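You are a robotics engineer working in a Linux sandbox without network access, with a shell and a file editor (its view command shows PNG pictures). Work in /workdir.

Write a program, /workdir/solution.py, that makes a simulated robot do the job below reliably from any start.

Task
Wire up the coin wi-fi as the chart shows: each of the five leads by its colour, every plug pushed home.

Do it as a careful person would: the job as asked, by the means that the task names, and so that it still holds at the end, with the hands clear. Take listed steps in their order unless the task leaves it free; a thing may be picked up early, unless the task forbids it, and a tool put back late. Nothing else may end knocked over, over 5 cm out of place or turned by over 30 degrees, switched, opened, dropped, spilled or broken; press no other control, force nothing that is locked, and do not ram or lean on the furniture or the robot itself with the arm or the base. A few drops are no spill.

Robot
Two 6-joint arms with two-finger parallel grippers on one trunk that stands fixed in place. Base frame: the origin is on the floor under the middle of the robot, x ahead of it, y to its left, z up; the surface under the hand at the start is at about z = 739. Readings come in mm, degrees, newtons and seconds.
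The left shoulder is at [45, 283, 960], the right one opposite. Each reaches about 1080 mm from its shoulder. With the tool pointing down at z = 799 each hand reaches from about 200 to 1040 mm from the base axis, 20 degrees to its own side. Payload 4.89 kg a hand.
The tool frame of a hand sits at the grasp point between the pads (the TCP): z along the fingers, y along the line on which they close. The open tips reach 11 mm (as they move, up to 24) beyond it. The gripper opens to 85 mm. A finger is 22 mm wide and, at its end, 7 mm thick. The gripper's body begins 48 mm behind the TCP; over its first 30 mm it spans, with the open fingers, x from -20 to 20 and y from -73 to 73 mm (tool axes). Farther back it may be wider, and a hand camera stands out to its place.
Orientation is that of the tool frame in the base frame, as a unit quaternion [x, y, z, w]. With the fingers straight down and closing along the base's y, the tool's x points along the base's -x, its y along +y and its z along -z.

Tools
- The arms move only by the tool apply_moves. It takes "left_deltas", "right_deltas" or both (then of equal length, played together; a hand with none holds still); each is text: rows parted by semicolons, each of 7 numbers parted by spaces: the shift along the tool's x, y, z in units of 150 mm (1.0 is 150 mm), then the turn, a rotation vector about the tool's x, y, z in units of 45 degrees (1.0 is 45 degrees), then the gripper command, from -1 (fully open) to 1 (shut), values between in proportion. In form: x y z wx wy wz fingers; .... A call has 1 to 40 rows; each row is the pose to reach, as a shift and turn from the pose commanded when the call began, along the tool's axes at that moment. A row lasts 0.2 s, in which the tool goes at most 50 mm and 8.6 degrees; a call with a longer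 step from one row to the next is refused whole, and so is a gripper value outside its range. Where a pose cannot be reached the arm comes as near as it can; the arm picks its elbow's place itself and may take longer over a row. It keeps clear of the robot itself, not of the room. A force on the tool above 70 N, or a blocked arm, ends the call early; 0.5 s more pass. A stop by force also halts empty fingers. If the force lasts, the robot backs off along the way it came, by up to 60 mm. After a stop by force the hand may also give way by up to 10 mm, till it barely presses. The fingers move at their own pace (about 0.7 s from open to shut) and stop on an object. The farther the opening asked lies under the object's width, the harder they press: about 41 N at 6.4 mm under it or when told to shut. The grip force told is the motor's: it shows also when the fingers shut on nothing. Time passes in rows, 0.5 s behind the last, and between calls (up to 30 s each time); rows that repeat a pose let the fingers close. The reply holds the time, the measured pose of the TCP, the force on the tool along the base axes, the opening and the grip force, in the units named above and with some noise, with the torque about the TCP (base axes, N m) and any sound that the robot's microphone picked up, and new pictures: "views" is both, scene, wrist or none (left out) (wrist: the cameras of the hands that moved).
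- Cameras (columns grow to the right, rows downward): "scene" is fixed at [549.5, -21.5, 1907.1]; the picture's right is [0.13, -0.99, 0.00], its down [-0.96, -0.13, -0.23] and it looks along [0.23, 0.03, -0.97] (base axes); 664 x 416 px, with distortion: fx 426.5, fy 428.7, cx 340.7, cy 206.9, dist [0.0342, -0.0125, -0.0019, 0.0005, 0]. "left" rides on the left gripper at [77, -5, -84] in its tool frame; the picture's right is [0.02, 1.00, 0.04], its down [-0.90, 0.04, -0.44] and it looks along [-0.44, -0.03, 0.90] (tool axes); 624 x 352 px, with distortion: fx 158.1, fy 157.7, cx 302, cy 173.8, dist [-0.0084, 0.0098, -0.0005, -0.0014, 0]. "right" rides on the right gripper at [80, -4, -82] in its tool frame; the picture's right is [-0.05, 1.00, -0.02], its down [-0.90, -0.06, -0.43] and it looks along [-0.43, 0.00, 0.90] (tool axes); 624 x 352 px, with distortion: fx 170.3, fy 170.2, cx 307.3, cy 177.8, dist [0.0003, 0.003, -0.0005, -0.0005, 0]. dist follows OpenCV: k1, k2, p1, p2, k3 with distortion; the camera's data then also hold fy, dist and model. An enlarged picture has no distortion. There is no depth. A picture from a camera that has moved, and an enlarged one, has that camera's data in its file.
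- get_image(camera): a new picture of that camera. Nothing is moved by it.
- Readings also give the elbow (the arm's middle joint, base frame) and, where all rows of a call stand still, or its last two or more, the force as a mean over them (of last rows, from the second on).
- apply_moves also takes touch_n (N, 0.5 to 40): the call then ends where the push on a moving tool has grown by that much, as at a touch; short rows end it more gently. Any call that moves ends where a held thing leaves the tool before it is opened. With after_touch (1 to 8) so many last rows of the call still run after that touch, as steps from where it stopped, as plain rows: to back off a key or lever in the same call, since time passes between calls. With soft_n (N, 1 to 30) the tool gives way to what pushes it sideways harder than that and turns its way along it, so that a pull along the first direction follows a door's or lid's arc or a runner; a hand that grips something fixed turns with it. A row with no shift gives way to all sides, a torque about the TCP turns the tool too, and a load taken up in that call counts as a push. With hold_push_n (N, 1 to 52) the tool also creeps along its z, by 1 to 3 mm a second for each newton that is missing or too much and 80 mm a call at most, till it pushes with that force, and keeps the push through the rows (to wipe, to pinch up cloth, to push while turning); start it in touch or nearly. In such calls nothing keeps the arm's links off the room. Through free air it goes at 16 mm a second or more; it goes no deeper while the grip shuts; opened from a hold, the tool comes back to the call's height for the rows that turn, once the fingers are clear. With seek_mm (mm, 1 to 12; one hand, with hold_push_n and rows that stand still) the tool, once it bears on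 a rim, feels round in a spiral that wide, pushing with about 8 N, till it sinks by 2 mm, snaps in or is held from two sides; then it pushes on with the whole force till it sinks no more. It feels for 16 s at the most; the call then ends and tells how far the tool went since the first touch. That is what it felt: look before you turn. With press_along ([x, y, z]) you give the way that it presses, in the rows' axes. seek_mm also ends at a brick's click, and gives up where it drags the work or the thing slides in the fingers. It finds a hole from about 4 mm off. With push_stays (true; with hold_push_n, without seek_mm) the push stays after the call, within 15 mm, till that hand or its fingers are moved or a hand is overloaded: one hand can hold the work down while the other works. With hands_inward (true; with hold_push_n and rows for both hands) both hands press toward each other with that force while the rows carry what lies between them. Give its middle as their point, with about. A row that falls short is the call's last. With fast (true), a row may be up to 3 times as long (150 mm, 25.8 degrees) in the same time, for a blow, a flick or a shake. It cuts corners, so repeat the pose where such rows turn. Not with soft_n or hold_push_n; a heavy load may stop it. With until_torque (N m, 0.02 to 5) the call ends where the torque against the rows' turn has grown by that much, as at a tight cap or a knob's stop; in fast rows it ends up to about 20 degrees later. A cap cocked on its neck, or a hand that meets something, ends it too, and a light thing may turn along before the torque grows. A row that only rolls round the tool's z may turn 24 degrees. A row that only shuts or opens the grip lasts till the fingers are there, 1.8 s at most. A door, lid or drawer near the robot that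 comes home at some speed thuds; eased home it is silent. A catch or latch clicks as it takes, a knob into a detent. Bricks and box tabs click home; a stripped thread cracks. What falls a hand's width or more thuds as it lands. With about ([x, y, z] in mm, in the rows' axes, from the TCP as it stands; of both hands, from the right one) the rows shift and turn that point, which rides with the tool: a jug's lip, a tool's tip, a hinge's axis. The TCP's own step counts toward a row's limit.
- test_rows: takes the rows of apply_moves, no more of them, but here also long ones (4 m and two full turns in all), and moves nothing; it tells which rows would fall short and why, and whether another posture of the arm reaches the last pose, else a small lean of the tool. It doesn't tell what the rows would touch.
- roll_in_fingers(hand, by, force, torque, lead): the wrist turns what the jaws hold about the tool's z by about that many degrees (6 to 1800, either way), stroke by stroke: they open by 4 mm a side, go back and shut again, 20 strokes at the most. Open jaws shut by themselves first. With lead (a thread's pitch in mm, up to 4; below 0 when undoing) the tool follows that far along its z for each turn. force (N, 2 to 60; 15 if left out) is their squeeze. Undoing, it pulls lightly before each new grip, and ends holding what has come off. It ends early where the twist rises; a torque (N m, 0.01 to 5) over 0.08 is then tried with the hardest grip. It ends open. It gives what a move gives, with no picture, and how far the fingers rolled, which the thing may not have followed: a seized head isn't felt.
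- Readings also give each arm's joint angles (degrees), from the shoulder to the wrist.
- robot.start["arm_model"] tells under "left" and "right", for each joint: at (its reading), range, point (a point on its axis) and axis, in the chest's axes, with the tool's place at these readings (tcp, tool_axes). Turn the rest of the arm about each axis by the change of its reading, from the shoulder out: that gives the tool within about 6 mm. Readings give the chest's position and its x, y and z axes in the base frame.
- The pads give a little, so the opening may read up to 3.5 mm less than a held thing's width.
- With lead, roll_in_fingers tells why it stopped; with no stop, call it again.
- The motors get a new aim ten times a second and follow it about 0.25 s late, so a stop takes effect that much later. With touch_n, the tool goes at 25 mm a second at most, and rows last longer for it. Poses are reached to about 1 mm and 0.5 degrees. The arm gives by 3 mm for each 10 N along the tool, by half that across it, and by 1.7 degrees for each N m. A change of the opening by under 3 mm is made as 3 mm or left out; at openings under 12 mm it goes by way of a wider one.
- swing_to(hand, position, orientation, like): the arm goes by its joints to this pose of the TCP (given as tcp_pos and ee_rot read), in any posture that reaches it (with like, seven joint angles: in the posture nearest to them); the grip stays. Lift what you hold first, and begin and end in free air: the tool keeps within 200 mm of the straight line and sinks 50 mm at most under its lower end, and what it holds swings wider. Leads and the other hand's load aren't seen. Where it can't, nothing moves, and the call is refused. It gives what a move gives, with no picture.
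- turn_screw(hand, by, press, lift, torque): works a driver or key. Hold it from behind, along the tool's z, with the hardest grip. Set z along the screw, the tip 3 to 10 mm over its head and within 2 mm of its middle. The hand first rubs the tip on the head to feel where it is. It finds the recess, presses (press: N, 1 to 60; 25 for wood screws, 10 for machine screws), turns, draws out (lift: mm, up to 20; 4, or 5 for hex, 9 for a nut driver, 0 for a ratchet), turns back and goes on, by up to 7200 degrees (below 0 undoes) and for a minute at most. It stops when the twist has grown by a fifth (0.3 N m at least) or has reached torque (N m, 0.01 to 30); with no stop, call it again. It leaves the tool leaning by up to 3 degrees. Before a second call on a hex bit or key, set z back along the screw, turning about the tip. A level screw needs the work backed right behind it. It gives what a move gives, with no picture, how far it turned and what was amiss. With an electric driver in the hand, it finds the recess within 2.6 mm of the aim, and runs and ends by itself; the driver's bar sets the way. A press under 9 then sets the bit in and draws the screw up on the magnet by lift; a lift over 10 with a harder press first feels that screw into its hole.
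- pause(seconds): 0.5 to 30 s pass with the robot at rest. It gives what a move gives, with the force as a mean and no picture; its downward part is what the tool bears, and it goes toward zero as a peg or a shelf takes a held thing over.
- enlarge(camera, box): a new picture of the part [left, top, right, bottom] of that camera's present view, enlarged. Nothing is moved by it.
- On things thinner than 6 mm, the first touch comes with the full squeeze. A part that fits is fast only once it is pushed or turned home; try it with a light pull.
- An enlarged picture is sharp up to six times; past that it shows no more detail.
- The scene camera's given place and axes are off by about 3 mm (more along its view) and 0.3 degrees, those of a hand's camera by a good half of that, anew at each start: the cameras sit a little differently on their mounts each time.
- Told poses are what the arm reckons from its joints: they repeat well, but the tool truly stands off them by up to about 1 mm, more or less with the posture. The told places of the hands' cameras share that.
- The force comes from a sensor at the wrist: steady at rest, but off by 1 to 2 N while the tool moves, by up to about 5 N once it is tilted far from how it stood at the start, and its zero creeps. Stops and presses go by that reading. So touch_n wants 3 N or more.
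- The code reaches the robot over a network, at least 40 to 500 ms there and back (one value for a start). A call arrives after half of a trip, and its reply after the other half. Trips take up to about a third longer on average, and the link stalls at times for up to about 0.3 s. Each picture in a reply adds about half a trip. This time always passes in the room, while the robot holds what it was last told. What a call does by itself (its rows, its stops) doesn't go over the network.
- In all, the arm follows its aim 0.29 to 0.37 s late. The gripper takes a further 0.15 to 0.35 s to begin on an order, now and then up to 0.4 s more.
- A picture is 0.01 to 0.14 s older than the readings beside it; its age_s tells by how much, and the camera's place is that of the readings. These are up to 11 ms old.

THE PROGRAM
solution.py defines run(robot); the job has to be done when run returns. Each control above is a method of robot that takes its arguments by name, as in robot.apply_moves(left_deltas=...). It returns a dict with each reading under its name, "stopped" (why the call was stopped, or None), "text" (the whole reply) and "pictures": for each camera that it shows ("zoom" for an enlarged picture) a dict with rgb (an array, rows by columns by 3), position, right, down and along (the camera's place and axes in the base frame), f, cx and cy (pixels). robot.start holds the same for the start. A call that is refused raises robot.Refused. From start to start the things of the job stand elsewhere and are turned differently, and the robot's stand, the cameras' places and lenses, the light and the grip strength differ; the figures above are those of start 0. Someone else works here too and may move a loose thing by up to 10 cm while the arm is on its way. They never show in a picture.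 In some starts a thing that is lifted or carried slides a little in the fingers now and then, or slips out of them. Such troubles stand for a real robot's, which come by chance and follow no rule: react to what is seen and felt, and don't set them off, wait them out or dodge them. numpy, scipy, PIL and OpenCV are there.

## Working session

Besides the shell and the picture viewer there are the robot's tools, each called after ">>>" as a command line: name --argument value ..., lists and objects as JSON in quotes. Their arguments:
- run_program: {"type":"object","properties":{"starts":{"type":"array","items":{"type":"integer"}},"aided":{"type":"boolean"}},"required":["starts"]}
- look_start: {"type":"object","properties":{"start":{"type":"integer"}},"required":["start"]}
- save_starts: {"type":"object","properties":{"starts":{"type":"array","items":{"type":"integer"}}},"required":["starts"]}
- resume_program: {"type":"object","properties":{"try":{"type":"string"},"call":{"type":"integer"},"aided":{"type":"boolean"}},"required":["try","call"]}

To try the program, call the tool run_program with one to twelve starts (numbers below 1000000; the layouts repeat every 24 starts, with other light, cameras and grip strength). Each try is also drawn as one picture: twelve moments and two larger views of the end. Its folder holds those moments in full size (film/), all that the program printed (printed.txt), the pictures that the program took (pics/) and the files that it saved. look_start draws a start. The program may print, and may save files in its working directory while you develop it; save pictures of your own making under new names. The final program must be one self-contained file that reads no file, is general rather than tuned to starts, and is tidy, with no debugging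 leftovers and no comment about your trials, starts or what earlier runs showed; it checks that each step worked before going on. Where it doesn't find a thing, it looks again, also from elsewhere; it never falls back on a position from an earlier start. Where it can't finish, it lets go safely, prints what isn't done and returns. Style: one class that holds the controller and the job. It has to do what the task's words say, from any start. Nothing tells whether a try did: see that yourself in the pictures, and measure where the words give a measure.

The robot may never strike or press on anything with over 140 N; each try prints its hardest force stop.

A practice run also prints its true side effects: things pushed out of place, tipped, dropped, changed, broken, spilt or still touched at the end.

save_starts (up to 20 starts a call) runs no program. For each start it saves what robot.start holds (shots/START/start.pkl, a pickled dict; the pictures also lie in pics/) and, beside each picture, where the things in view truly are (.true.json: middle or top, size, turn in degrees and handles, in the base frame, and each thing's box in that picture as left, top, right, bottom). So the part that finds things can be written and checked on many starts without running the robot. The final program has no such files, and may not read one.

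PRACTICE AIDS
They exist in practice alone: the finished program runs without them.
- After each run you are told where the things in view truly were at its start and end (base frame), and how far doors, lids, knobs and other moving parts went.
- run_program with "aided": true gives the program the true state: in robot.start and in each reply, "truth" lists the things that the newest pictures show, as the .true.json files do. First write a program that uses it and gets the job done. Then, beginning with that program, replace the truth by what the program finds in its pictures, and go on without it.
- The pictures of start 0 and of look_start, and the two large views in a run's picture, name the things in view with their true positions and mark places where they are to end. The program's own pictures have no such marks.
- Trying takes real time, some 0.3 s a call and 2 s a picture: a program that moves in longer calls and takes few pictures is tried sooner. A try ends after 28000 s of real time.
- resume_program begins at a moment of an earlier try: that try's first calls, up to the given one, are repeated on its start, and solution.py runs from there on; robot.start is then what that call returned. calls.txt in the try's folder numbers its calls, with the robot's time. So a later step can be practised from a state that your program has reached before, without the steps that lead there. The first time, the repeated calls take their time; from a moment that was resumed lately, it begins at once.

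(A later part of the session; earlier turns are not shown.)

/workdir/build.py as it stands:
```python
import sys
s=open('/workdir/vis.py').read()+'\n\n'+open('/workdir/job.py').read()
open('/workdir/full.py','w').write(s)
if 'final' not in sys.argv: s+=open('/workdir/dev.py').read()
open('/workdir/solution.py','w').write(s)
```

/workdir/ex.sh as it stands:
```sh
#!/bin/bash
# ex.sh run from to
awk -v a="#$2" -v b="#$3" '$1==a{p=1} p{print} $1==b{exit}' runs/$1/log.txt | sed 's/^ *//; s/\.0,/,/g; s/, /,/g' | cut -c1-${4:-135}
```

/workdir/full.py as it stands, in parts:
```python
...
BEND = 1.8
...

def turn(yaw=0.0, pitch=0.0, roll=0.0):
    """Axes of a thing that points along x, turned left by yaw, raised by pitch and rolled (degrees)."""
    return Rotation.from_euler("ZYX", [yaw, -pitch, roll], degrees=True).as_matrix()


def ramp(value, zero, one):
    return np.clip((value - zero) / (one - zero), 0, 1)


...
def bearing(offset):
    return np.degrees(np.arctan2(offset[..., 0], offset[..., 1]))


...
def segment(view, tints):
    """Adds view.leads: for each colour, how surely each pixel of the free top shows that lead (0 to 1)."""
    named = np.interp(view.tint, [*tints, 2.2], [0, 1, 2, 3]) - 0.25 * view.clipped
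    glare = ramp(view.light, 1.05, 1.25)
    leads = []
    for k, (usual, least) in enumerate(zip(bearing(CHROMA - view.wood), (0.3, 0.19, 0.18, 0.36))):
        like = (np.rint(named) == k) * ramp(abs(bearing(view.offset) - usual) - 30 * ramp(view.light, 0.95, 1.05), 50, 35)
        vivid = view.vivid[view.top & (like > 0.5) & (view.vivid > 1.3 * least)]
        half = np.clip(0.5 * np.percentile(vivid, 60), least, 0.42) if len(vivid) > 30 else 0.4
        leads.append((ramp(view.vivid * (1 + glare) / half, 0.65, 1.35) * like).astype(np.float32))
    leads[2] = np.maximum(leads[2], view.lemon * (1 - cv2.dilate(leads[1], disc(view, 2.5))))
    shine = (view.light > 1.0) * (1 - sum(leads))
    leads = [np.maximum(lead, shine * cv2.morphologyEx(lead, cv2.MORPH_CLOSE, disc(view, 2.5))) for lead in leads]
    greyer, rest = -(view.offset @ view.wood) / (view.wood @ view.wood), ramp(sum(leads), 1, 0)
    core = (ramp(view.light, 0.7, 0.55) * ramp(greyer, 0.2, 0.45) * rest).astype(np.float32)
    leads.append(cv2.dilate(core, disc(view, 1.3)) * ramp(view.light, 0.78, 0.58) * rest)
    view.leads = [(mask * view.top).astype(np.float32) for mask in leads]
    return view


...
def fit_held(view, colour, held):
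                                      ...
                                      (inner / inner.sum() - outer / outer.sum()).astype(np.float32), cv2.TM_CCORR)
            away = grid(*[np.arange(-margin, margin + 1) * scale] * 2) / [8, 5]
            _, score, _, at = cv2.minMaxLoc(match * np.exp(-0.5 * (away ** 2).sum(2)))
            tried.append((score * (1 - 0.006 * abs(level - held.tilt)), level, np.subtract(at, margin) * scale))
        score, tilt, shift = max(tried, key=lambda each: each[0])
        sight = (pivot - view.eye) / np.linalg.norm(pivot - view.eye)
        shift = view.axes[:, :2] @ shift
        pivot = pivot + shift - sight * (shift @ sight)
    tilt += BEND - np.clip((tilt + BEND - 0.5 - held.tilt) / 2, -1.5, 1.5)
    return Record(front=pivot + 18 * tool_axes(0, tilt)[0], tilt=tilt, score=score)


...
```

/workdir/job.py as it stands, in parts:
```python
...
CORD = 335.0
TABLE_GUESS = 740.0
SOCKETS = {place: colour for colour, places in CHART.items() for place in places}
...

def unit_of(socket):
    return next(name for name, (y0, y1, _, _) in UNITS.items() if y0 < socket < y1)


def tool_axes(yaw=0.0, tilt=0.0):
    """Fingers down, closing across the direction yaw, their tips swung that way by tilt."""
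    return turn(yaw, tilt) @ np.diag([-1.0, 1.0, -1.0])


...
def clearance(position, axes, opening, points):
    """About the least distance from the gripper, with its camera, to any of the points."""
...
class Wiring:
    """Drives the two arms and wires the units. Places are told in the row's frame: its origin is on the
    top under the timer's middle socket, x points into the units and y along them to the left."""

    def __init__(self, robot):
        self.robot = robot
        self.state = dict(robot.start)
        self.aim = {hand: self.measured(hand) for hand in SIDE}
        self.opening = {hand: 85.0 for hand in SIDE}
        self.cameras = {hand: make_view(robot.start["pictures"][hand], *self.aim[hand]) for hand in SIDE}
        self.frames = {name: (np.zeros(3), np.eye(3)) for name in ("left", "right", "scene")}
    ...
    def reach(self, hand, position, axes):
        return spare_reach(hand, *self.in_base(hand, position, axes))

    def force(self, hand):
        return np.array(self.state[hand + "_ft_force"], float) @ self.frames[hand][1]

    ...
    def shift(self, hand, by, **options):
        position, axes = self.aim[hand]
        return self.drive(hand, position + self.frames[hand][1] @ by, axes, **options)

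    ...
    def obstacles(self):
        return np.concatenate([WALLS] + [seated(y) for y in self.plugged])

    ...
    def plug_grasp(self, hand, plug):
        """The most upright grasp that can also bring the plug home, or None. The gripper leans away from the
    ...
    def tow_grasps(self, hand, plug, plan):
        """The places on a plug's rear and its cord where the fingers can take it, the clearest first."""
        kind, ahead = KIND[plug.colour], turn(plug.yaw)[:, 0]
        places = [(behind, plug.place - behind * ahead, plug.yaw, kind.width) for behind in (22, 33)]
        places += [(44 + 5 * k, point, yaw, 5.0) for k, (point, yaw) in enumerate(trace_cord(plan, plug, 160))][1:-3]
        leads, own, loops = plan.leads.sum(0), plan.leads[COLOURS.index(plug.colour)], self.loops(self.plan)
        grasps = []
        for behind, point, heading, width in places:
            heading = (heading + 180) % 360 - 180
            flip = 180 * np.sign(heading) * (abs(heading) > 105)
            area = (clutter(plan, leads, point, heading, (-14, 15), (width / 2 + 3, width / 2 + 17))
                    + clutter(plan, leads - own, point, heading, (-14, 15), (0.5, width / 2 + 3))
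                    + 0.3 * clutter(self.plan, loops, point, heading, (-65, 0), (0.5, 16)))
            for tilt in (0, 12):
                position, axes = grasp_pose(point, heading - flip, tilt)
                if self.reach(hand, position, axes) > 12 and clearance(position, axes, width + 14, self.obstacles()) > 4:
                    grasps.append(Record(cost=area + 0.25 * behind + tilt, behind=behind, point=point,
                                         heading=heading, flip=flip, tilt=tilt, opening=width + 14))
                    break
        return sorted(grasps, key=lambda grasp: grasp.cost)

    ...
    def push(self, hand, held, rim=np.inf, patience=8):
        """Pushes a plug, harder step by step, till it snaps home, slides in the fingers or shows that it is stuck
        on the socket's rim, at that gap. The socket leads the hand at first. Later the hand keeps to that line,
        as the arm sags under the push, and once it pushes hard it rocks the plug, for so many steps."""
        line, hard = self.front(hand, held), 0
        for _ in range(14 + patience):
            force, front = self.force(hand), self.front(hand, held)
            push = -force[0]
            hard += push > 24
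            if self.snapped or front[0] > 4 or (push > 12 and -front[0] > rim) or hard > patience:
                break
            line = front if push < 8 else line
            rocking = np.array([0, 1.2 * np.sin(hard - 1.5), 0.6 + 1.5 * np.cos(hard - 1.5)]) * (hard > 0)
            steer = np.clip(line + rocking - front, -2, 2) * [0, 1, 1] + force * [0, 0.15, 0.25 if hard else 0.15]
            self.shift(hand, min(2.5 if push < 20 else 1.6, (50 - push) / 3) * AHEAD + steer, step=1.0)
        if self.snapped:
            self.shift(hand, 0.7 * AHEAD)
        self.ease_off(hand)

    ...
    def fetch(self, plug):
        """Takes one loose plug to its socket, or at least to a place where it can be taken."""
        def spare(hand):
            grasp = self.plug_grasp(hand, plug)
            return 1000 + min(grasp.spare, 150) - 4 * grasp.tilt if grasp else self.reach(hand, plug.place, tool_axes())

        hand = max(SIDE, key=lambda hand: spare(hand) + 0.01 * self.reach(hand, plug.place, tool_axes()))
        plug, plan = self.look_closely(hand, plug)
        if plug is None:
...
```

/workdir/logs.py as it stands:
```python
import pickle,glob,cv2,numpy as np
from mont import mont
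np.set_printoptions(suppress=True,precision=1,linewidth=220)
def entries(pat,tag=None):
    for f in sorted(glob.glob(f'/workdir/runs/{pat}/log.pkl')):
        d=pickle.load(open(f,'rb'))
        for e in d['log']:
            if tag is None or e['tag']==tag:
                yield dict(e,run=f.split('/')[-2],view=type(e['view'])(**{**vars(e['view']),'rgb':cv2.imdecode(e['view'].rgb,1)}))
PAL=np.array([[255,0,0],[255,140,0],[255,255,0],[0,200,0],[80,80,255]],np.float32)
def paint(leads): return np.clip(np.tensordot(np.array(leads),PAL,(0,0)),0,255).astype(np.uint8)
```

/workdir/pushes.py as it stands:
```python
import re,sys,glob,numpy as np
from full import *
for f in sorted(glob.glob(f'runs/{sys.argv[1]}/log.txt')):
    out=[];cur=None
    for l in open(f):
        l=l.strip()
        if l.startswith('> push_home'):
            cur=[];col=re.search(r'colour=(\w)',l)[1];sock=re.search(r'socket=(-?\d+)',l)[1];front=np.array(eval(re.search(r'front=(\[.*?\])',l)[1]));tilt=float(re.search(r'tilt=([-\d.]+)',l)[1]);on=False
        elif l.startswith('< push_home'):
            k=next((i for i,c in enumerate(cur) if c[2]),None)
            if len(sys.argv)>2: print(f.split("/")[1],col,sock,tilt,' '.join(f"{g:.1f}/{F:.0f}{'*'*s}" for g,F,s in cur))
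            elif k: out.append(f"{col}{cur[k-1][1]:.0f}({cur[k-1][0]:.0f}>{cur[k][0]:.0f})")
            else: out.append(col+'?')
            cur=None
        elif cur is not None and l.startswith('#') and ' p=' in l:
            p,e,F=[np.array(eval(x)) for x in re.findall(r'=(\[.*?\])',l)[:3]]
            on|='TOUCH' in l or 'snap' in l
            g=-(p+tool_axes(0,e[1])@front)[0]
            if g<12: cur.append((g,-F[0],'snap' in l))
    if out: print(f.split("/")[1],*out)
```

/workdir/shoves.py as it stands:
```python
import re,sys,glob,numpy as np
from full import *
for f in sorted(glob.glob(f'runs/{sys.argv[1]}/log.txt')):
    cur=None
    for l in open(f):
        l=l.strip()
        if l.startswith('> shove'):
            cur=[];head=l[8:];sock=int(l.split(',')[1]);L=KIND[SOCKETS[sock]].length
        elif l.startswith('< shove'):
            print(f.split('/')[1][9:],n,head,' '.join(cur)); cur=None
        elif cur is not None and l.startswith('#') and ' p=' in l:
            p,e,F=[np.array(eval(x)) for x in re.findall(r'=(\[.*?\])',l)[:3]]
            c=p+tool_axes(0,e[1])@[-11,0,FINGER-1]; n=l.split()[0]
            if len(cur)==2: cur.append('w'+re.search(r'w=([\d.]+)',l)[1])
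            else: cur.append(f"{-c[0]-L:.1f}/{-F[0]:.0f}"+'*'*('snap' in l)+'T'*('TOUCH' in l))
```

```bash
cd /workdir && python build.py
```

```text
(no output)
```

>>> run_program --starts '[1024,1025,1026,1027,1028,1029,1030,1031]'

```text
start 1024: the program ran to its end; ended at 916 s after 413 calls; force stops 0; side effects: none; picture: runs/026_start1024/film.png
truly, at the start (base frame, mm): red lead middle [623.0, 114.0, 738.0]; red plug middle [673.0, 211.0, 740.0], turned -55.0 degrees; red plug middle [723.0, 156.0, 740.0], turned -34.0 degrees; yellow lead middle [673.0, 119.0, 737.0]; yellow plug middle [753.0, 202.0, 740.0], turned -70.0 degrees; yellow plug middle [788.0, 108.0, 740.0], turned -70.0 degrees; black lead middle [751.0, -75.0, 737.0]; black plug middle [837.0, -34.0, 740.0], turned -97.0 degrees; black plug middle [863.0, -84.0, 740.0], turned -62.0 degrees; orange lead middle [736.0, 22.0, 738.0]; orange plug middle [854.0, -4.0, 740.0], turned -131.0 degrees; orange plug middle [789.0, -58.0, 740.0], turned -107.0 degrees; green lead middle [837.0, -427.0, 737.0]; green plug middle [862.0, -305.0, 740.0], turned -26.0 degrees; green plug middle [897.0, -365.0, 740.0], turned -4.0 degrees
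truly, at the end (base frame, mm): red lead middle [731.0, 189.0, 759.0]; red plug middle [817.0, 269.0, 779.0], turned -80.0 degrees; red plug middle [839.0, 136.0, 780.0], turned -81.0 degrees; yellow lead middle [772.0, 80.0, 764.0]; yellow plug middle [827.0, 220.0, 779.0], turned -80.0 degrees; yellow plug middle [871.0, -36.0, 779.0], turned -81.0 degrees; black lead middle [772.0, -13.0, 755.0]; black plug middle [848.0, 87.0, 779.0], turned -79.0 degrees; black plug middle [879.0, -85.0, 779.0], turned -80.0 degrees; orange lead middle [804.0, -99.0, 760.0]; orange plug middle [857.0, 37.0, 779.0], turned -79.0 degrees; orange plug middle [902.0, -213.0, 779.0], turned -81.0 degrees; green lead middle [803.0, -215.0, 757.0]; green plug middle [889.0, -134.0, 779.0], turned -80.0 degrees; green plug middle [912.0, -262.0, 779.0], turned -80.0 degrees
plugged 10 setbacks 0

start 1025: the program ran to its end; ended at 711 s after 348 calls; force stops 0; side effects: none; picture: runs/026_start1025/film.png
truly, at the start (base frame, mm): red lead middle [742.0, 348.0, 740.0]; red plug middle [841.0, 388.0, 744.0], turned -124.0 degrees; red plug middle [821.0, 230.0, 744.0], turned -120.0 degrees; yellow lead middle [764.0, 163.0, 740.0]; yellow plug middle [867.0, 191.0, 744.0], turned -81.0 degrees; yellow plug middle [862.0, 96.0, 744.0], turned -117.0 degrees; black lead middle [696.0, -1.0, 740.0]; black plug middle [752.0, 105.0, 744.0], turned -55.0 degrees; black plug middle [823.0, -33.0, 744.0], turned -90.0 degrees; orange lead middle [702.0, -143.0, 740.0]; orange plug middle [833.0, -117.0, 744.0], turned -95.0 degrees; orange plug middle [765.0, -217.0, 744.0], turned -98.0 degrees; green lead middle [651.0, -351.0, 740.0]; green plug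 middle [733.0, -309.0, 744.0], turned -103.0 degrees; green plug middle [766.0, -352.0, 744.0], turned -65.0 degrees
truly, at the end (base frame, mm): red lead middle [794.0, 192.0, 761.0]; red plug middle [896.0, 253.0, 782.0], turned -94.0 degrees; red plug middle [886.0, 118.0, 783.0], turned -94.0 degrees; yellow lead middle [807.0, 80.0, 765.0]; yellow plug middle [894.0, 202.0, 782.0], turned -94.0 degrees; yellow plug middle [874.0, -56.0, 782.0], turned -95.0 degrees; black lead middle [783.0, -14.0, 758.0]; black plug middle [882.0, 68.0, 781.0], turned -95.0 degrees; black plug middle [869.0, -106.0, 782.0], turned -95.0 degrees; orange lead middle [791.0, -102.0, 764.0]; orange plug middle [878.0, 18.0, 782.0], turned -93.0 degrees; orange plug middle [859.0, -236.0, 783.0], turned -95.0 degrees; green lead middle [763.0, -216.0, 762.0]; green plug middle [867.0, -156.0, 783.0], turned -94.0 degrees; green plug middle [857.0, -286.0, 783.0], turned -94.0 degrees
plugged 10 setbacks 0

start 1026: the program ran to its end; ended at 977 s after 421 calls; force stops 0; side effects: none; picture: runs/026_start1026/film.png
truly, at the start (base frame, mm): red lead middle [815.0, 36.0, 742.0]; red plug middle [951.0, 30.0, 745.0], turned -105.0 degrees; red plug middle [859.0, -37.0, 745.0], turned -92.0 degrees; yellow lead middle [622.0, -178.0, 742.0]; yellow plug middle [732.0, -159.0, 745.0], turned -105.0 degrees; yellow plug middle [714.0, -251.0, 745.0], turned -105.0 degrees; black lead middle [684.0, -334.0, 742.0]; black plug middle [814.0, -290.0, 745.0], turned -89.0 degrees; black plug middle [730.0, -455.0, 745.0], turned -137.0 degrees; orange lead middle [607.0, -453.0, 743.0]; orange plug middle [687.0, -375.0, 746.0], turned -88.0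 degrees; orange plug middle [723.0, -530.0, 745.0], turned -97.0 degrees; green lead middle [538.0, -410.0, 743.0]; green plug middle [665.0, -440.0, 746.0], turned -125.0 degrees; green plug middle [551.0, -529.0, 745.0], turned -146.0 degrees
truly, at the end (base frame, mm): red lead middle [776.0, -82.0, 762.0]; red plug middle [886.0, -43.0, 784.0], turned -104.0 degrees; red plug middle [853.0, -174.0, 785.0], turned -104.0 degrees; yellow lead middle [771.0, -200.0, 772.0]; yellow plug middle [875.0, -92.0, 784.0], turned -103.0 degrees; yellow plug middle [813.0, -344.0, 784.0], turned -104.0 degrees; black lead middle [730.0, -292.0, 760.0]; black plug middle [841.0, -222.0, 785.0], turned -103.0 degrees; black plug middle [799.0, -392.0, 784.0], turned -104.0 degrees; orange lead middle [725.0, -373.0, 769.0]; orange plug middle [829.0, -271.0, 783.0], turned -104.0 degrees; orange plug middle [768.0, -518.0, 784.0], turned -105.0 degrees; green lead middle [676.0, -481.0, 763.0]; green plug middle [789.0, -441.0, 784.0], turned -103.0 degrees; green plug middle [758.0, -568.0, 784.0], turned -104.0 degrees
plugged 10 setbacks 0

start 1027: the program ran to its end; ended at 1043 s after 459 calls; force stops 0; side effects: none; picture: runs/026_start1027/film.png
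truly, at the start (base frame, mm): red lead middle [655.0, 333.0, 748.0]; red plug middle [768.0, 394.0, 751.0], turned -72.0 degrees; red plug middle [742.0, 280.0, 751.0], turned -79.0 degrees; yellow lead middle [708.0, 178.0, 748.0]; yellow plug middle [822.0, 156.0, 751.0], turned -140.0 degrees; yellow plug middle [714.0, 42.0, 751.0], turned -170.0 degrees; black lead middle [687.0, 62.0, 748.0]; black plug middle [810.0, 98.0, 751.0], turned -94.0 degrees; black plug middle [766.0, 6.0, 751.0], turned -86.0 degrees; orange lead middle [719.0, -104.0, 748.0]; orange plug middle [808.0, -58.0, 751.0], turned -96.0 degrees; orange plug middle [830.0, -124.0, 751.0], turned -73.0 degrees; green lead middle [701.0, -235.0, 748.0]; green plug middle [788.0, -228.0, 751.0], turned -131.0 degrees; green plug middle [809.0, -290.0, 751.0], turned -99.0 degrees
truly, at the end (base frame, mm): red lead middle [774.0, 242.0, 769.0]; red plug middle [872.0, 305.0, 790.0], turned -91.0 degrees; red plug middle [871.0, 171.0, 790.0], turned -91.0 degrees; yellow lead middle [799.0, 119.0, 778.0]; yellow plug middle [873.0, 255.0, 790.0], turned -90.0 degrees; yellow plug middle [871.0, -4.0, 789.0], turned -92.0 degrees; black lead middle [777.0, 38.0, 767.0]; black plug middle [871.0, 120.0, 790.0], turned -90.0 degrees; black plug middle [869.0, -54.0, 790.0], turned -91.0 degrees; orange lead middle [792.0, -57.0, 771.0]; orange plug middle [870.0, 70.0, 790.0], turned -90.0 degrees; orange plug middle [868.0, -184.0, 789.0], turned -92.0 degrees; green lead middle [771.0, -172.0, 769.0]; green plug middle [871.0, -104.0, 790.0], turned -91.0 degrees; green plug middle [869.0, -235.0, 790.0], turned -90.0 degrees
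plugged 10 setbacks 0

start 1028: the program ran to its end; ended at 1005 s after 457 calls; force stops 0; side effects: none; picture: runs/026_start1028/film.png
truly, at the start (base frame, mm): red lead middle [643.0, 310.0, 741.0]; red plug middle [730.0, 325.0, 744.0], turned -120.0 degrees; red plug middle [750.0, 243.0, 744.0], turned -104.0 degrees; yellow lead middle [645.0, 80.0, 741.0]; yellow plug middle [757.0, 124.0, 744.0], turned -118.0 degrees; yellow plug middle [731.0, 9.0, 744.0], turned -82.0 degrees; black lead middle [720.0, -109.0, 741.0]; black plug middle [798.0, -62.0, 744.0], turned -91.0 degrees; black plug middle [842.0, -125.0, 744.0], turned -80.0 degrees; orange lead middle [741.0, -128.0, 744.0]; orange plug middle [830.0, -53.0, 745.0], turned -94.0 degrees; orange plug middle [850.0, -170.0, 744.0], turned -72.0 degrees; green lead middle [805.0, -382.0, 741.0]; green plug middle [850.0, -273.0, 744.0], turned -53.0 degrees; green plug middle [935.0, -383.0, 744.0], turned -71.0 degrees
truly, at the end (base frame, mm): red lead middle [750.0, 166.0, 762.0]; red plug middle [836.0, 248.0, 783.0], turned -82.0 degrees; red plug middle [856.0, 114.0, 783.0], turned -82.0 degrees; yellow lead middle [788.0, 57.0, 766.0]; yellow plug middle [845.0, 198.0, 783.0], turned -81.0 degrees; yellow plug middle [883.0, -59.0, 783.0], turned -82.0 degrees; black lead middle [784.0, -39.0, 761.0]; black plug middle [863.0, 65.0, 783.0], turned -82.0 degrees; black plug middle [887.0, -109.0, 783.0], turned -82.0 degrees; orange lead middle [811.0, -121.0, 770.0]; orange plug middle [870.0, 15.0, 783.0], turned -81.0 degrees; orange plug middle [907.0, -237.0, 784.0], turned -82.0 degrees; green lead middle [808.0, -232.0, 763.0]; green plug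 middle [898.0, -158.0, 783.0], turned -82.0 degrees; green plug middle [916.0, -286.0, 783.0], turned -82.0 degrees
plugged 10 setbacks 0

start 1029: the program ran to its end; ended at 883 s after 415 calls; force stops 0; side effects: none; picture: runs/026_start1029/film.png
truly, at the start (base frame, mm): red lead middle [652.0, 228.0, 745.0]; red plug middle [722.0, 311.0, 748.0], turned -77.0 degrees; red plug middle [778.0, 186.0, 748.0], turned -90.0 degrees; yellow lead middle [634.0, 56.0, 747.0]; yellow plug middle [689.0, 164.0, 748.0], turned -57.0 degrees; yellow plug middle [756.0, 53.0, 749.0], turned -63.0 degrees; black lead middle [728.0, 52.0, 747.0]; black plug middle [808.0, 139.0, 748.0], turned -110.0 degrees; black plug middle [822.0, -42.0, 748.0], turned -140.0 degrees; orange lead middle [690.0, -156.0, 746.0]; orange plug middle [794.0, -75.0, 748.0], turned -78.0 degrees; orange plug middle [783.0, -232.0, 748.0], turned -86.0 degrees; green lead middle [690.0, -271.0, 745.0]; green plug middle [801.0, -194.0, 748.0], turned -80.0 degrees; green plug middle [781.0, -328.0, 748.0], turned -77.0 degrees
truly, at the end (base frame, mm): red lead middle [783.0, 231.0, 764.0]; red plug middle [888.0, 286.0, 787.0], turned -97.0 degrees; red plug middle [872.0, 152.0, 787.0], turned -97.0 degrees; yellow lead middle [792.0, 116.0, 770.0]; yellow plug middle [884.0, 236.0, 787.0], turned -97.0 degrees; yellow plug middle [853.0, -22.0, 787.0], turned -97.0 degrees; black lead middle [767.0, 9.0, 765.0]; black plug middle [865.0, 103.0, 787.0], turned -97.0 degrees; black plug middle [845.0, -71.0, 788.0], turned -98.0 degrees; orange lead middle [767.0, -64.0, 770.0]; orange plug middle [860.0, 53.0, 787.0], turned -96.0 degrees; orange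 plug middle [829.0, -200.0, 787.0], turned -99.0 degrees; green lead middle [734.0, -173.0, 765.0]; green plug middle [840.0, -121.0, 787.0], turned -97.0 degrees; green plug middle [825.0, -250.0, 787.0], turned -97.0 degrees
plugged 10 setbacks 1

start 1030: the program ran to its end; ended at 782 s after 391 calls; force stops 0; side effects: none; picture: runs/026_start1030/film.png
truly, at the start (base frame, mm): red lead middle [559.0, 142.0, 725.0]; red plug middle [663.0, 165.0, 737.0], turned -124.0 degrees; red plug middle [641.0, 51.0, 737.0], turned -111.0 degrees; yellow lead middle [749.0, 128.0, 734.0]; yellow plug middle [852.0, 112.0, 737.0], turned -119.0 degrees; yellow plug middle [838.0, 67.0, 737.0], turned -113.0 degrees; black lead middle [722.0, -166.0, 735.0]; black plug middle [772.0, -52.0, 737.0], turned -54.0 degrees; black plug middle [852.0, -206.0, 737.0], turned -89.0 degrees; orange lead middle [720.0, -202.0, 734.0]; orange plug middle [799.0, -120.0, 737.0], turned -86.0 degrees; orange plug middle [834.0, -292.0, 737.0], turned -114.0 degrees; green lead middle [839.0, -486.0, 734.0]; green plug middle [861.0, -365.0, 737.0], turned -38.0 degrees; green plug middle [966.0, -468.0, 737.0], turned -60.0 degrees
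truly, at the end (base frame, mm): red lead middle [769.0, 119.0, 755.0]; red plug middle [860.0, 198.0, 775.0], turned -85.0 degrees; red plug middle [871.0, 63.0, 777.0], turned -86.0 degrees; yellow lead middle [799.0, 12.0, 762.0]; yellow plug middle [866.0, 148.0, 776.0], turned -85.0 degrees; yellow plug middle [888.0, -111.0, 776.0], turned -86.0 degrees; black lead middle [789.0, -83.0, 753.0]; black plug middle [874.0, 13.0, 775.0], turned -85.0 degrees; black plug middle [890.0, -161.0, 775.0], turned -85.0 degrees; orange lead middle [814.0, -171.0, 756.0]; orange plug middle [880.0, -37.0, 776.0], turned -85.0 degrees; orange plug middle [902.0, -290.0, 775.0], turned -86.0 degrees; green lead middle [804.0, -284.0, 754.0]; green plug middle [897.0, -211.0, 776.0], turned -85.0 degrees; green plug middle [908.0, -340.0, 776.0], turned -85.0 degrees
plugged 10 setbacks 0

start 1031: the program ran to its end; ended at 697 s after 351 calls; force stops 0; side effects: none; picture: runs/026_start1031/film.png
truly, at the start (base frame, mm): red lead middle [637.0, 355.0, 745.0]; red plug middle [717.0, 296.0, 748.0], turned -159.0 degrees; red plug middle [688.0, 262.0, 748.0], turned -126.0 degrees; yellow lead middle [678.0, 175.0, 745.0]; yellow plug middle [801.0, 213.0, 748.0], turned -94.0 degrees; yellow plug middle [758.0, 103.0, 748.0], turned -96.0 degrees; black lead middle [747.0, 73.0, 746.0]; black plug middle [829.0, 61.0, 748.0], turned -151.0 degrees; black plug middle [827.0, -28.0, 748.0], turned -127.0 degrees; orange lead middle [735.0, -149.0, 745.0]; orange plug middle [802.0, -63.0, 748.0], turned -75.0 degrees; orange plug middle [864.0, -194.0, 748.0], turned -94.0 degrees; green lead middle [696.0, -346.0, 745.0]; green plug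 middle [723.0, -225.0, 748.0], turned -40.0 degrees; green plug middle [805.0, -314.0, 748.0], turned -30.0 degrees
truly, at the end (base frame, mm): red lead middle [765.0, 185.0, 765.0]; red plug middle [857.0, 262.0, 786.0], turned -86.0 degrees; red plug middle [867.0, 127.0, 786.0], turned -86.0 degrees; yellow lead middle [793.0, 77.0, 772.0]; yellow plug middle [863.0, 212.0, 786.0], turned -86.0 degrees; yellow plug middle [881.0, -47.0, 786.0], turned -86.0 degrees; black lead middle [784.0, -17.0, 763.0]; black plug middle [870.0, 77.0, 786.0], turned -86.0 degrees; black plug middle [883.0, -97.0, 787.0], turned -86.0 degrees; orange lead middle [805.0, -105.0, 770.0]; orange plug middle [874.0, 27.0, 786.0], turned -85.0 degrees; orange plug middle [891.0, -227.0, 788.0], turned -87.0 degrees; green lead middle [793.0, -217.0, 765.0]; green plug middle [888.0, -147.0, 787.0], turned -86.0 degrees; green plug middle [897.0, -277.0, 787.0], turned -85.0 degrees
plugged 10 setbacks 0
```

```bash
cd /workdir; cat > tally.sh <<'EOF'
#!/bin/bash
for r in runs/$1; do echo ${r#runs/} snap $(grep -c snap $r/log.txt) pop $(grep -c " pop" $r/log.txt) thud $(grep -c thud $r/log.txt) shove $(grep -c "> shove" $r/log.txt) seek $(grep -c SEEK $r/log.txt) tow $(grep -c "> tow" $r/log.txt) putdown $(grep -c "> put_down" $r/log.txt) press $(grep -c "> press_on" $r/log.txt) $(tail -1 $r/printed.txt); done
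EOF
chmod +x tally.sh; ./tally.sh '026*'; python pushes.py '026_*'; python summ.py -b runs/026_start1029 | cut -c1-200 | head -40
```

```text
026_start1024 snap 10 pop 0 thud 0 shove 0 seek 0 tow 3 putdown 0 press 0 plugged 10 setbacks 0
026_start1025 snap 10 pop 0 thud 0 shove 0 seek 0 tow 0 putdown 0 press 0 plugged 10 setbacks 0
026_start1026 snap 10 pop 0 thud 0 shove 0 seek 0 tow 3 putdown 0 press 0 plugged 10 setbacks 0
026_start1027 snap 10 pop 0 thud 0 shove 1 seek 0 tow 4 putdown 0 press 0 plugged 10 setbacks 0
026_start1028 snap 10 pop 0 thud 0 shove 0 seek 0 tow 5 putdown 0 press 0 plugged 10 setbacks 0
026_start1029 snap 10 pop 0 thud 0 shove 0 seek 0 tow 2 putdown 0 press 0 plugged 10 setbacks 1
026_start1030 snap 10 pop 0 thud 0 shove 0 seek 0 tow 2 putdown 0 press 0 plugged 10 setbacks 0
026_start1031 snap 10 pop 0 thud 0 shove 0 seek 0 tow 0 putdown 0 press 0 plugged 10 setbacks 0
026_start1024 b12(3>-0) b19(3>-1) y12(1>-1) o17(2>-1) g17(3>0) g14(3>0) o12(3>0) y10(5>2) r13(1>-1) r36(-4>-5)
026_start1025 o13(3>-0) b13(1>-0) y16(4>1) y12(4>2) o13(-0>-3) g16(3>1) g16(1>-2) b20(4>2) r15(3>0) r16(2>1)
026_start1026 r30(4>0) b17(4>0) b18(3>-0) r20(5>2) g10(3>2) o19(5>2) g12(2>-1) y13(3>1) y11(3>1) o24(6>3)
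026_start1027 o23(3>-1) y13(2>1) b10(1>-0) o11(2>0) b18(2>-1) g10(1>-2) g10(1>-1) y12(5>2) r? r10(3>-1)
026_start1028 b19(2>-1) y18(1>-1) r13(3>-0) r13(3>-0) y11(2>-1) b18(3>-1) o11(2>-1) o13(-0>-2) g18(2>-2) g12(-0>-1)
026_start1029 g14(3>1) o18(2>0) g11(3>1) y10(4>1) o18(2>-2) b9(0>-2) r26(1>-3) r19(3>-1) b17(1>-3) y9(1>-1)
026_start1030 b14(4>1) o20(4>0) o16(3>-0) b15(6>3) y11(3>0) y25(7>3) g10(2>-0) g11(2>-0) r10(4>1) r27(6>2)
026_start1031 b13(2>-0) y14(5>2) g22(0>-1) o16(3>1) b15(2>-0) o24(2>-0) r19(2>0) r21(4>0) g20(3>-0) y14(3>1)
== runs/026_start1029
#287 b0 (-28,15,-38) .81 TOW w3.20 TOUCH@tow
#309 b0 (-53,113,-38) .79 TOW w12.0
#331 b0 (-51,138,-22) .88 w0.00 FAIL
  home -1.8 -0.8 -0.2 -0.2 -0.8 -0.0 1.0 1.2 2.2 1.2
```

View /workdir/runs/026_start1031/film.png

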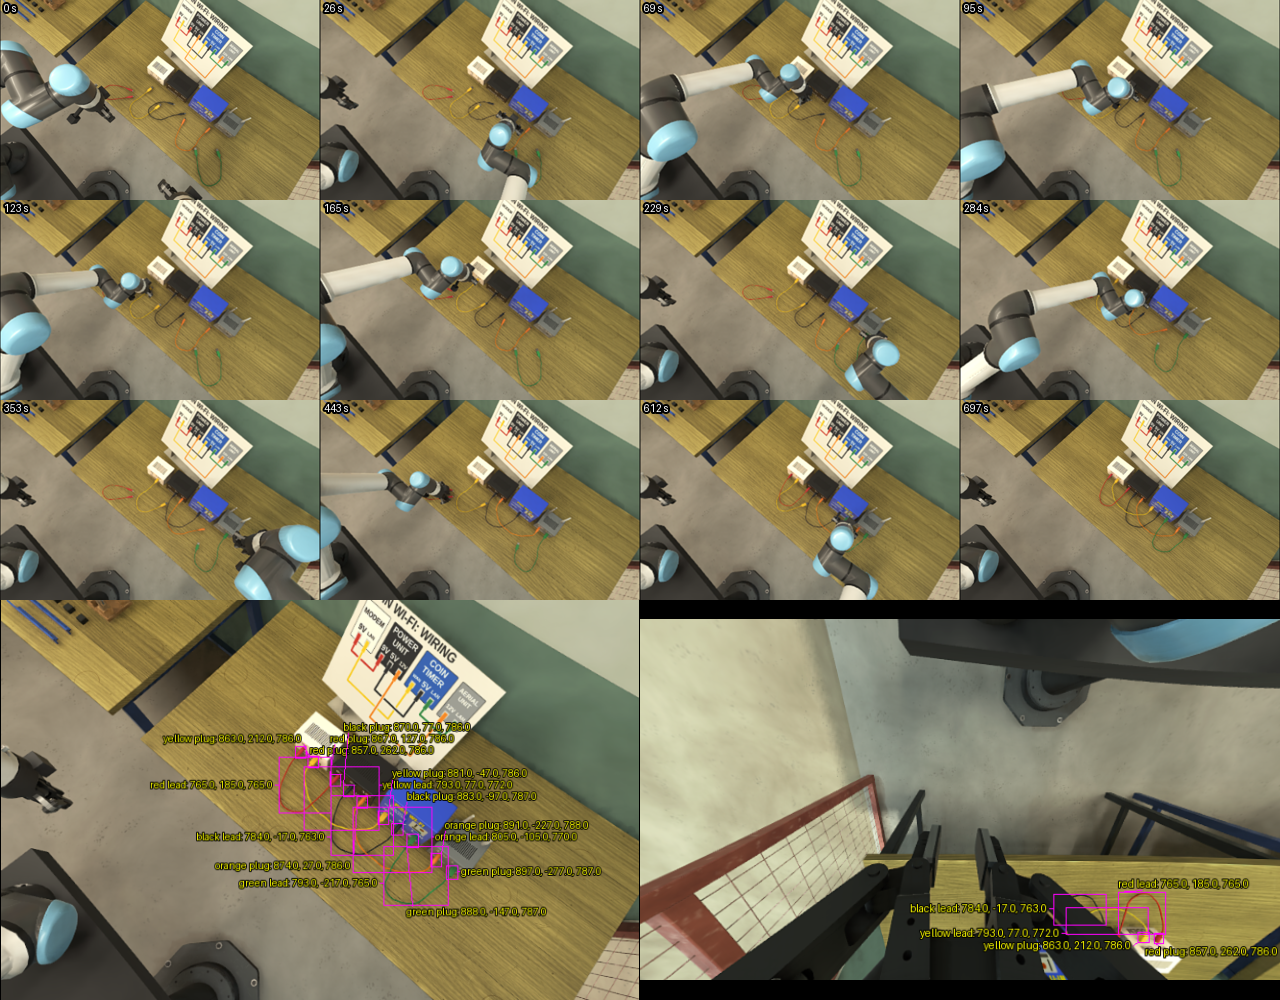

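```bash
cd /workdir && python pushes.py '026_start1030' v | cut -c15-; grep "home?" runs/026_start1030/log.txt | tr -d '\n'; echo; n=$(grep -n "> push_home.*socket=175" runs/026_start1030/log.txt | tail -1 | cut -d: -f1); sed -n "$((n+3)),$((n+18))p" runs/026_start1030/log.txt | sed 's/^ *//; s/\.0,/,/g; s/, /,/g' | cut -c1-150; python summ.py -b runs/026_start1030; python shoves.py '026*'; python pushes.py '026_start1027' v | grep " r " | cut -c15-
```

```text
b 0 25.4 7.2/-0 6.8/6 5.5/9 3.7/14 0.7/12* 0.7/12 0.7/1
o -130 19.15 7.2/-0 6.1/6 4.8/9 4.2/15 3.8/20 0.0/16* 0.0/17 -0.0/0
o 125 18.77 8.3/0 7.0/3 6.0/8 4.6/12 3.5/16 -0.0/15* -0.2/15 -0.3/-1
b 175 19.15 10.6/1 9.4/4 8.2/7 6.8/11 5.9/15 2.8/13* 2.8/13 2.7/4
y 50 25.4 9.2/0 8.4/6 6.2/6 5.3/10 2.6/11 0.3/11* -0.1/13 -0.1/-0
y 310 19.15 11.8/9 8.6/9 7.7/14 7.0/18 6.9/25 2.9/16* 1.9/16 1.9/1
g -50 25.4 9.0/0 7.3/5 6.2/6 4.8/10 2.1/10 -0.1/12* -0.2/14 -0.1/3
g -180 18.77 8.9/0 7.4/4 5.9/7 4.1/11 1.8/11 -0.2/12* -0.2/16 -0.1/-2
r 360 19.52 6.8/-1 6.9/5 5.3/9 4.0/10 1.4/12* 1.3/13 1.4/3
r 225 19.15 9.7/1 9.5/7 8.5/11 7.1/14 6.6/20 6.2/23 5.6/27 5.5/27 1.8/20* 1.2/23 1.2/2
    home? 225 1.8, True    home? 310 3.0, True    home? 360 2.5, True    home? 50 2.2, True    home? 125 1.2, True    home? 175 1.0, True    home? -180 1.8, True    home? -130 1.2, True    home? -50 1.2, True    home? 0 0.8, True
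#135 l t=267 p=[-39.8,175.2,66.9] ypr=[-0.2,19.3,0.1] F=[-0.3,0.2,0.9] w=12.2   
#136 l t=269 p=[-36,175.7,67.0] ypr=[-0.2,19.3,0.1] F=[-0.7,0.7,0.7] w=12.2  row 6 (left hand): TOUCH 
#137 l t=270 p=[-34.8,175.7,66.8] ypr=[-0.2,19.1,0.2] F=[-4.2,1.4,1.2] w=12.2   
#138 l t=271 p=[-33.5,175.4,66.9] ypr=[-0.2,18.9,0.1] F=[-7.3,1.2,1.3] w=12.2   
#139 l t=272 p=[-32,175.5,67.3] ypr=[-0.2,18.8,0.1] F=[-10.8,1.7,1.5] w=12.2   
#140 l t=274 p=[-31.1,175.5,67.4] ypr=[-0.2,18.7,0.2] F=[-15,3.9,2.3] w=12.2   
#141 l t=275 p=[-27.9,175.7,67.3] ypr=[-0.3,18.5,0.1] F=[-13.4,2,1.7] w=12.2 snap  
#142 l t=276 p=[-27.9,175.7,67.3] ypr=[-0.3,18.5,0.1] F=[-13.4,2.2,2.1] w=12.2   
#143 l t=277 p=[-28,175.8,67.0] ypr=[-0.4,19,-0.2] F=[-3.7,-0.9,0.8] w=12.2   
< push_home True
#144 l t=278 p=[-26.9,177.1,67.2] ypr=[0.1,19,-0.1] F=[-1,1.1,0.3] w=24.7   
> withdraw [left] 
#145 l t=284 p=[-64.9,177.7,178.8] ypr=[0.1,19,-0.1] F=[-0.6,1.2,0.1] w=24.7   
< withdraw None
< fetch True
> survey [0] 
== runs/026_start1030
#153 g-50 (-52,-191,45) .94 TOW w3.00
#240 g-50 (-116,-202,0) .93 TOW w3.00
  home 1.8 3.0 2.5 2.2 1.2 1.0 1.8 1.2 1.2 0.8
1027 #418 [left, 225, 18.77] -26.2/0 8.2/1 w23.6 7.5/0 5.5/1 3.2/3 2.8/10 2.8/16 2.6/22 2.5/28 2.4/30 2.2/35 2.1/38 -1.2/33* -1.2/36 -0.7/4
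r 225 18.77 9.2/0 8.7/5 7.4/10 6.5/13 5.6/20 4.7/24 4.5/26 3.9/28 2.1/30 0.2/30 -1.0/29 -2.3/29 -4.0/30 -4.0/3 -3.8/-8 -3.8/2 -3.8/0
r 360 18.4 6.0/-1 5.6/6 4.1/10 2.5/10 -0.6/10* -0.6/10 -0.6/3
```

```bash
cd /workdir && ./ex.sh 026_start1029 328 352 170 | grep -v zoom; python show.py 026_start1029:331 026_start1029:348 2>&1 | tail -2; cat show.py
```

```text
#328 l t=686 p=[-564,459.3,304.3] ypr=[6.4,0.2,-0.1] F=[0.4,0,-0.2] w=32.1   
#329 r t=690 p=[-110,-194.5,377.5] ypr=[0,-0.1,-0.0] F=[0.2,-0.6,0.4] w=32.1   
< survey y310(-182,218,75,0.68) b0(-51,139,-22,0.88)
> fetch [{colour=black place=[-51.3,138.5,6.0] yaw=-22.50 score=0.88 socket=0 doubt=0.00}] 
> look_closely [left,{colour=black place=[-51.3,138.5,6.0] yaw=-22.50 score=0.88 socket=0 doubt=0.00}] 
> withdraw [right] 
< withdraw None
#331 r t=693 p=[-459.1,-435.1,309.8] ypr=[7,-0,-0.1] F=[0.1,-0.6,0.6] w=32.1   
#332 l t=697 p=[-81.8,168,247.4] ypr=[0.1,-2.2,-0.0] F=[0.2,0.2,0.2] w=32.1   
< look_closely [{colour=black place=[-51,139,6.0] yaw=-22.11 score=0.95 socket=0},<v>]
> pinch [left,[-75.3,148.9,26.7],M,30.00] 
#334 l t=700 p=[-126.2,169.8,143.7] ypr=[-22.2,25.3,-0.1] F=[0.6,-0.5,0.8] w=29.3   
#335 l t=701 p=[-102.6,160.4,89.6] ypr=[-22.3,24.8,0.3] F=[0.6,0.1,1.0] w=29.3   
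#336 l t=704 p=[-79.2,150.7,36.1] ypr=[-22.1,24.9,-0.2] F=[0.6,-0.3,2.2] w=29.3   
#337 l t=707 p=[-74.8,149,27.2] ypr=[-22.2,25,0.2] F=[0.4,0.3,3.0] w=29.3  row 12 (left hand): TOUCH 
#338 l t=708 p=[-75.7,149.3,27.3] ypr=[-22.1,25.1,0.0] F=[0.8,-0.2,2.6] w=29.3   
#339 l t=710 p=[-75.8,149.1,29.2] ypr=[-22.2,24.9,0.0] F=[-1,0.9,5.5] w=0.0   
< pinch 0.00
#340 l t=712 p=[-76,149.1,29.3] ypr=[-22.1,25.1,0.0] F=[0.6,-0,1.2] w=12.0   
#341 l t=714 p=[-75.1,149,39.3] ypr=[-22.1,25.1,0.0] F=[0.5,-0.5,0.8] w=12.0   
#342 l t=715 p=[-75.3,148.8,39.1] ypr=[-22.2,25,-0.1] F=[-0.4,-1.6,0.4] w=49.6   
> withdraw [left] 
#343 l t=722 p=[-132.4,171.9,170.8] ypr=[-22.1,25.1,0.0] F=[1.1,-0.4,0.9] w=31.6   
< withdraw None
< fetch False
> survey [0] 
#344 l t=725 p=[-109.2,388.6,381.0] ypr=[-0.3,0,-0.3] F=[-0.5,0.7,-0.2] w=31.6   
#346 l t=728 p=[-108.8,97.5,380.6] ypr=[0.2,0,-0.1] F=[0.2,0.7,0.2] w=31.6   
> withdraw [left] 
< withdraw None
#348 l t=732 p=[-564.7,457.5,306.1] ypr=[7.1,0,0.1] F=[0.7,0.4,-0.3] w=31.6   
#349 r t=735 p=[-109.8,-196,377.3] ypr=[0,-0.2,-0.0] F=[-0.2,-0.8,0.3] w=32.1   
< survey y310(-182,216,75,0.55) b0(-36,136,-15,0.91)
> fetch [{colour=black place=[-35.7,135.8,6.0] yaw=-15.00 score=0.91 socket=0 doubt=0.00}] 
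> look_closely [left,{colour=black place=[-35.7,135.8,6.0] yaw=-15.00 score=0.91 socket=0 doubt=0.00}] 
> withdraw [right] 
< withdraw None
#351 r t=739 p=[-459,-435.4,308.7] ypr=[6.8,0.3,-0.1] F=[0.2,-0.8,0.4] w=32.1   
#352 l t=743 p=[-69.8,153.2,246.8] ypr=[-0.2,-2.3,0.1] F=[0.1,0.7,0.0] w=31.6   
"""show.py run:call[,x,y] ... : picture and segmentation of logged zooms (with x,y: a crop from above)"""
from logs import *
from full import *
import sys
ims=[]
for a in sys.argv[1:]:
    run,c=a.split(':');c=[float(x) for x in c.split(',')]
    e=next(e for e in entries(run) if e['call']>=c[0]);v=e['view']
    if e['tag']=='check_hold':
        v.eye,v.axes=e['mount'].eye,e['mount'].axes;col=e['plug'].colour;f=fit_held(v,col,e['held']);print(a,f.front.round(1),f.tilt,round(f.score,2),e['held'].front.round(1),e['held'].tilt,[t['tilt'] for t in e['truth'] if t['colour']==col])
        s=v.rgb.copy()
        for part in plug_parts(KIND[col]): cv2.polylines(s,[(cv2.convexHull(project(v,part@tool_axes(0,f.tilt)+f.front).astype(np.float32))*8).astype(np.int32)],True,(0,255,255),1,cv2.LINE_AA,3)
        pair=[x[36:316,172:452] for x in(v.rgb,s)]
    else:
        v=segment(read_colours(v,e['plugged'] if e['tag']!='inspect_plugs' else ()),e['tints'] if e['tints'] is not None else TINTS);s=paint(v.leads);s[~v.top]=70
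        if len(c)==1: c+=[*(e['plug'].place[:2]-[40,0] if 'plug' in e else e['point'][:2]),110]
        r=c[3] if len(c)>3 else 70;k=np.linspace(-r,r,280)
        px=project(v,grid(c[1]-k,c[2]-k,[6])[:,:,0]);pair=[sample(x.astype(np.float32),px).astype(np.uint8) for x in(v.rgb,s)]
    ims+=[x[:,:,::-1].copy() for x in pair];cv2.putText(ims[-1],f"{run[4:]} #{e['call']}",(3,14),0,0.5,(255,255,255),1)
mont(ims,min(len(ims),6),'v/a.png',0.9)
```

```bash
cd /workdir && python show.py 026_start1029:333,-55,140,50 026_start1029:353,-55,140,50
```

```text
(no output)
```

View /workdir/v/a.png

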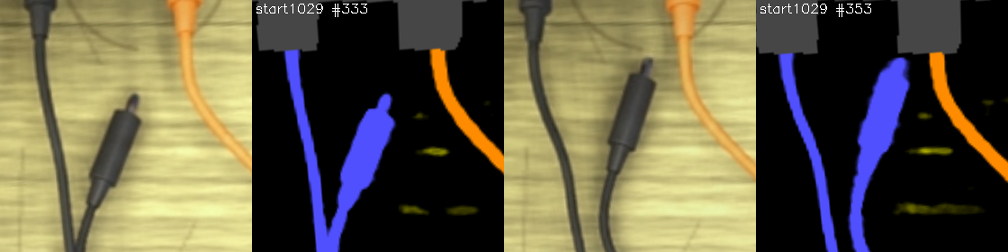

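```bash
cd /workdir && cp job.py job_v5.py && cp vis.py vis_v5.py && python - <<'EOF'
v=open('vis.py').read(); s=open('job.py').read()
a=v.index('def turn(')
v='''"""Wires up the coin wi-fi: finds the row of units and the loose plugs, and pushes each plug home in its socket.

Lengths are in mm and angles in degrees. Places are told in the row's frame: its origin is on the table top under
the timer's middle socket, x points into the units and y along them to the left.
"""
from types import SimpleNamespace as Record

import cv2
import numpy as np
from numpy.lib.stride_tricks import sliding_window_view
from scipy.optimize import least_squares, minimize
from scipy.spatial.transform import Rotation

# Each unit's extent along the row, its depth and its height.
UNITS = {
    "modem": (270, 400, 100, 85),
    "power": (100, 250, 110, 89),
    "timer": (-80, 80, 90, 168),
    "aerial": (-210, -100, 100, 85),
}
# The wiring chart. A socket is named by its place along the row.
CHART = {
    "red": (360, 225),  # modem 9V to power 9V
    "orange": (125, -130),  # power 12V to aerial 12V
    "yellow": (310, 50),  # modem LAN to timer WAN
    "green": (-50, -180),  # timer LAN to aerial LAN
    "black": (175, 0),  # power 5V to timer 5V
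}
COLOURS = tuple(CHART)
SOCKETS = {place: colour for colour, places in CHART.items() for place in places}
SOCKET_Z = 45.0

BARREL = Record(width=12.0, length=28.5, nose=9.5, flat=False)
LAN = Record(width=15.0, length=28.0, nose=12.5, flat=True)
KIND = {"red": BARREL, "orange": BARREL, "yellow": LAN, "green": LAN, "black": BARREL}
SLEEVE = 10.5  # length of the stiff sleeve behind a plug's body
CORD = 335.0

# The rough looks of the coloured leads; the tints are then learnt in the light at hand.
CHROMA = np.array([[1.15, 0.75], [0.62, 1.3], [0.24, 1.5], [-0.65, 0.28]])
TINTS = np.array([0.08, 0.42, 0.72])

TOP = (-285, 100, -480, 640)  # the part of the table top that is searched: from x to x, from y to y
ROUGH_TOP_Z = 740.0  # in the base frame; it only starts the search for the row
FINGER = 24.3  # how far nearly shut fingers reach beyond the TCP
SIDE = {"left": 1, "right": -1}
OTHER = {"left": "right", "right": "left"}
AHEAD, LEFT, UP = np.eye(3)


def unit_of(socket):
    return next(name for name, (y0, y1, _, _) in UNITS.items() if y0 < socket < y1)


'''+v[a:]
v=v.replace('RELIEF','SLEEVE')
v=v.replace('''    tilt += BEND - np.clip((tilt + BEND - 0.5 - held.tilt) / 2, -1.5, 1.5)
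''','''    # The outline reads the tilt a little low and not sharply, so it is blended with the grasp's.
    tilt += 1.8 - np.clip((tilt + 1.3 - held.tilt) / 2, -1.5, 1.5)
''')
v=v.replace('''        like = (np.rint(named) == k) * ramp(abs(bearing(view.offset) - usual) - 30 * ramp(view.light, 0.95, 1.05), 50, 35)
''','''        off_hue = abs(bearing(view.offset) - usual) - 30 * ramp(view.light, 0.95, 1.05)
        like = (np.rint(named) == k) * ramp(off_hue, 50, 35)
''')
a=s.index('WALLS = '); s=s[a:]
s='# Points on the fronts, tops and sides of the units.\n'+s
s=s.replace('''def unit_of(socket):
    return next(name for name, (y0, y1, _, _) in UNITS.items() if y0 < socket < y1)


''','')
s=s.replace('TABLE_GUESS','ROUGH_TOP_Z')
s=s.replace('''    """Drives the two arms and wires the units. Places are told in the row's frame: its origin is on the
    top under the timer's middle socket, x points into the units and y along them to the left."""''','''    """Drives the two arms and wires the units."""''')
s=s.replace('''            self.shift(hand, 0.7 * AHEAD)
''','''            self.shift(hand, np.clip((30 + self.force(hand)[0]) / 3, 1.5, 3.5) * AHEAD, step=1.0)
''')
s=s.replace('''                if self.reach(hand, position, axes) > 12 and clearance(position, axes, width + 14, self.obstacles()) > 4:
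''','''                room = clearance(position, axes, width + 14, self.obstacles())
                if room > 4 and self.reach(hand, position, axes) > 12:
''')
s=s.replace('''            grasp = self.plug_grasp(hand, plug)
            return 1000 + min(grasp.spare, 150) - 4 * grasp.tilt if grasp else self.reach(hand, plug.place, tool_axes())

        hand = max(SIDE, key=lambda hand: spare(hand) + 0.01 * self.reach(hand, plug.place, tool_axes()))
''','''            grasp, reach = self.plug_grasp(hand, plug), self.reach(hand, plug.place, tool_axes())
            return 1000 + min(grasp.spare, 150) - 4 * grasp.tilt + 0.01 * reach if grasp else reach

        hand = max(SIDE, key=ease)
''').replace("def spare(hand):","def ease(hand):")
open('vis.py','w').write(v); open('job.py','w').write(s)
EOF
python build.py; awk 'length>120{print FILENAME": "FNR": "length}' full.py; python -m pyflakes full.py 2>&1 | head; python -m pycodestyle --max-line-length=120 full.py 2>&1 | head; python -c "import full"; wc -l full.py; ls runs/026_start1031/pics | head -5; ls start0/pics
```

```text
python3.13: No module named pyflakes
python3.13: No module named pycodestyle
1163 full.py
000_left.json
000_left.png
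000_right.json
000_right.png
000_scene.json
000_left.json
000_left.png
000_right.json
000_right.png
000_scene.json
000_scene.png
```

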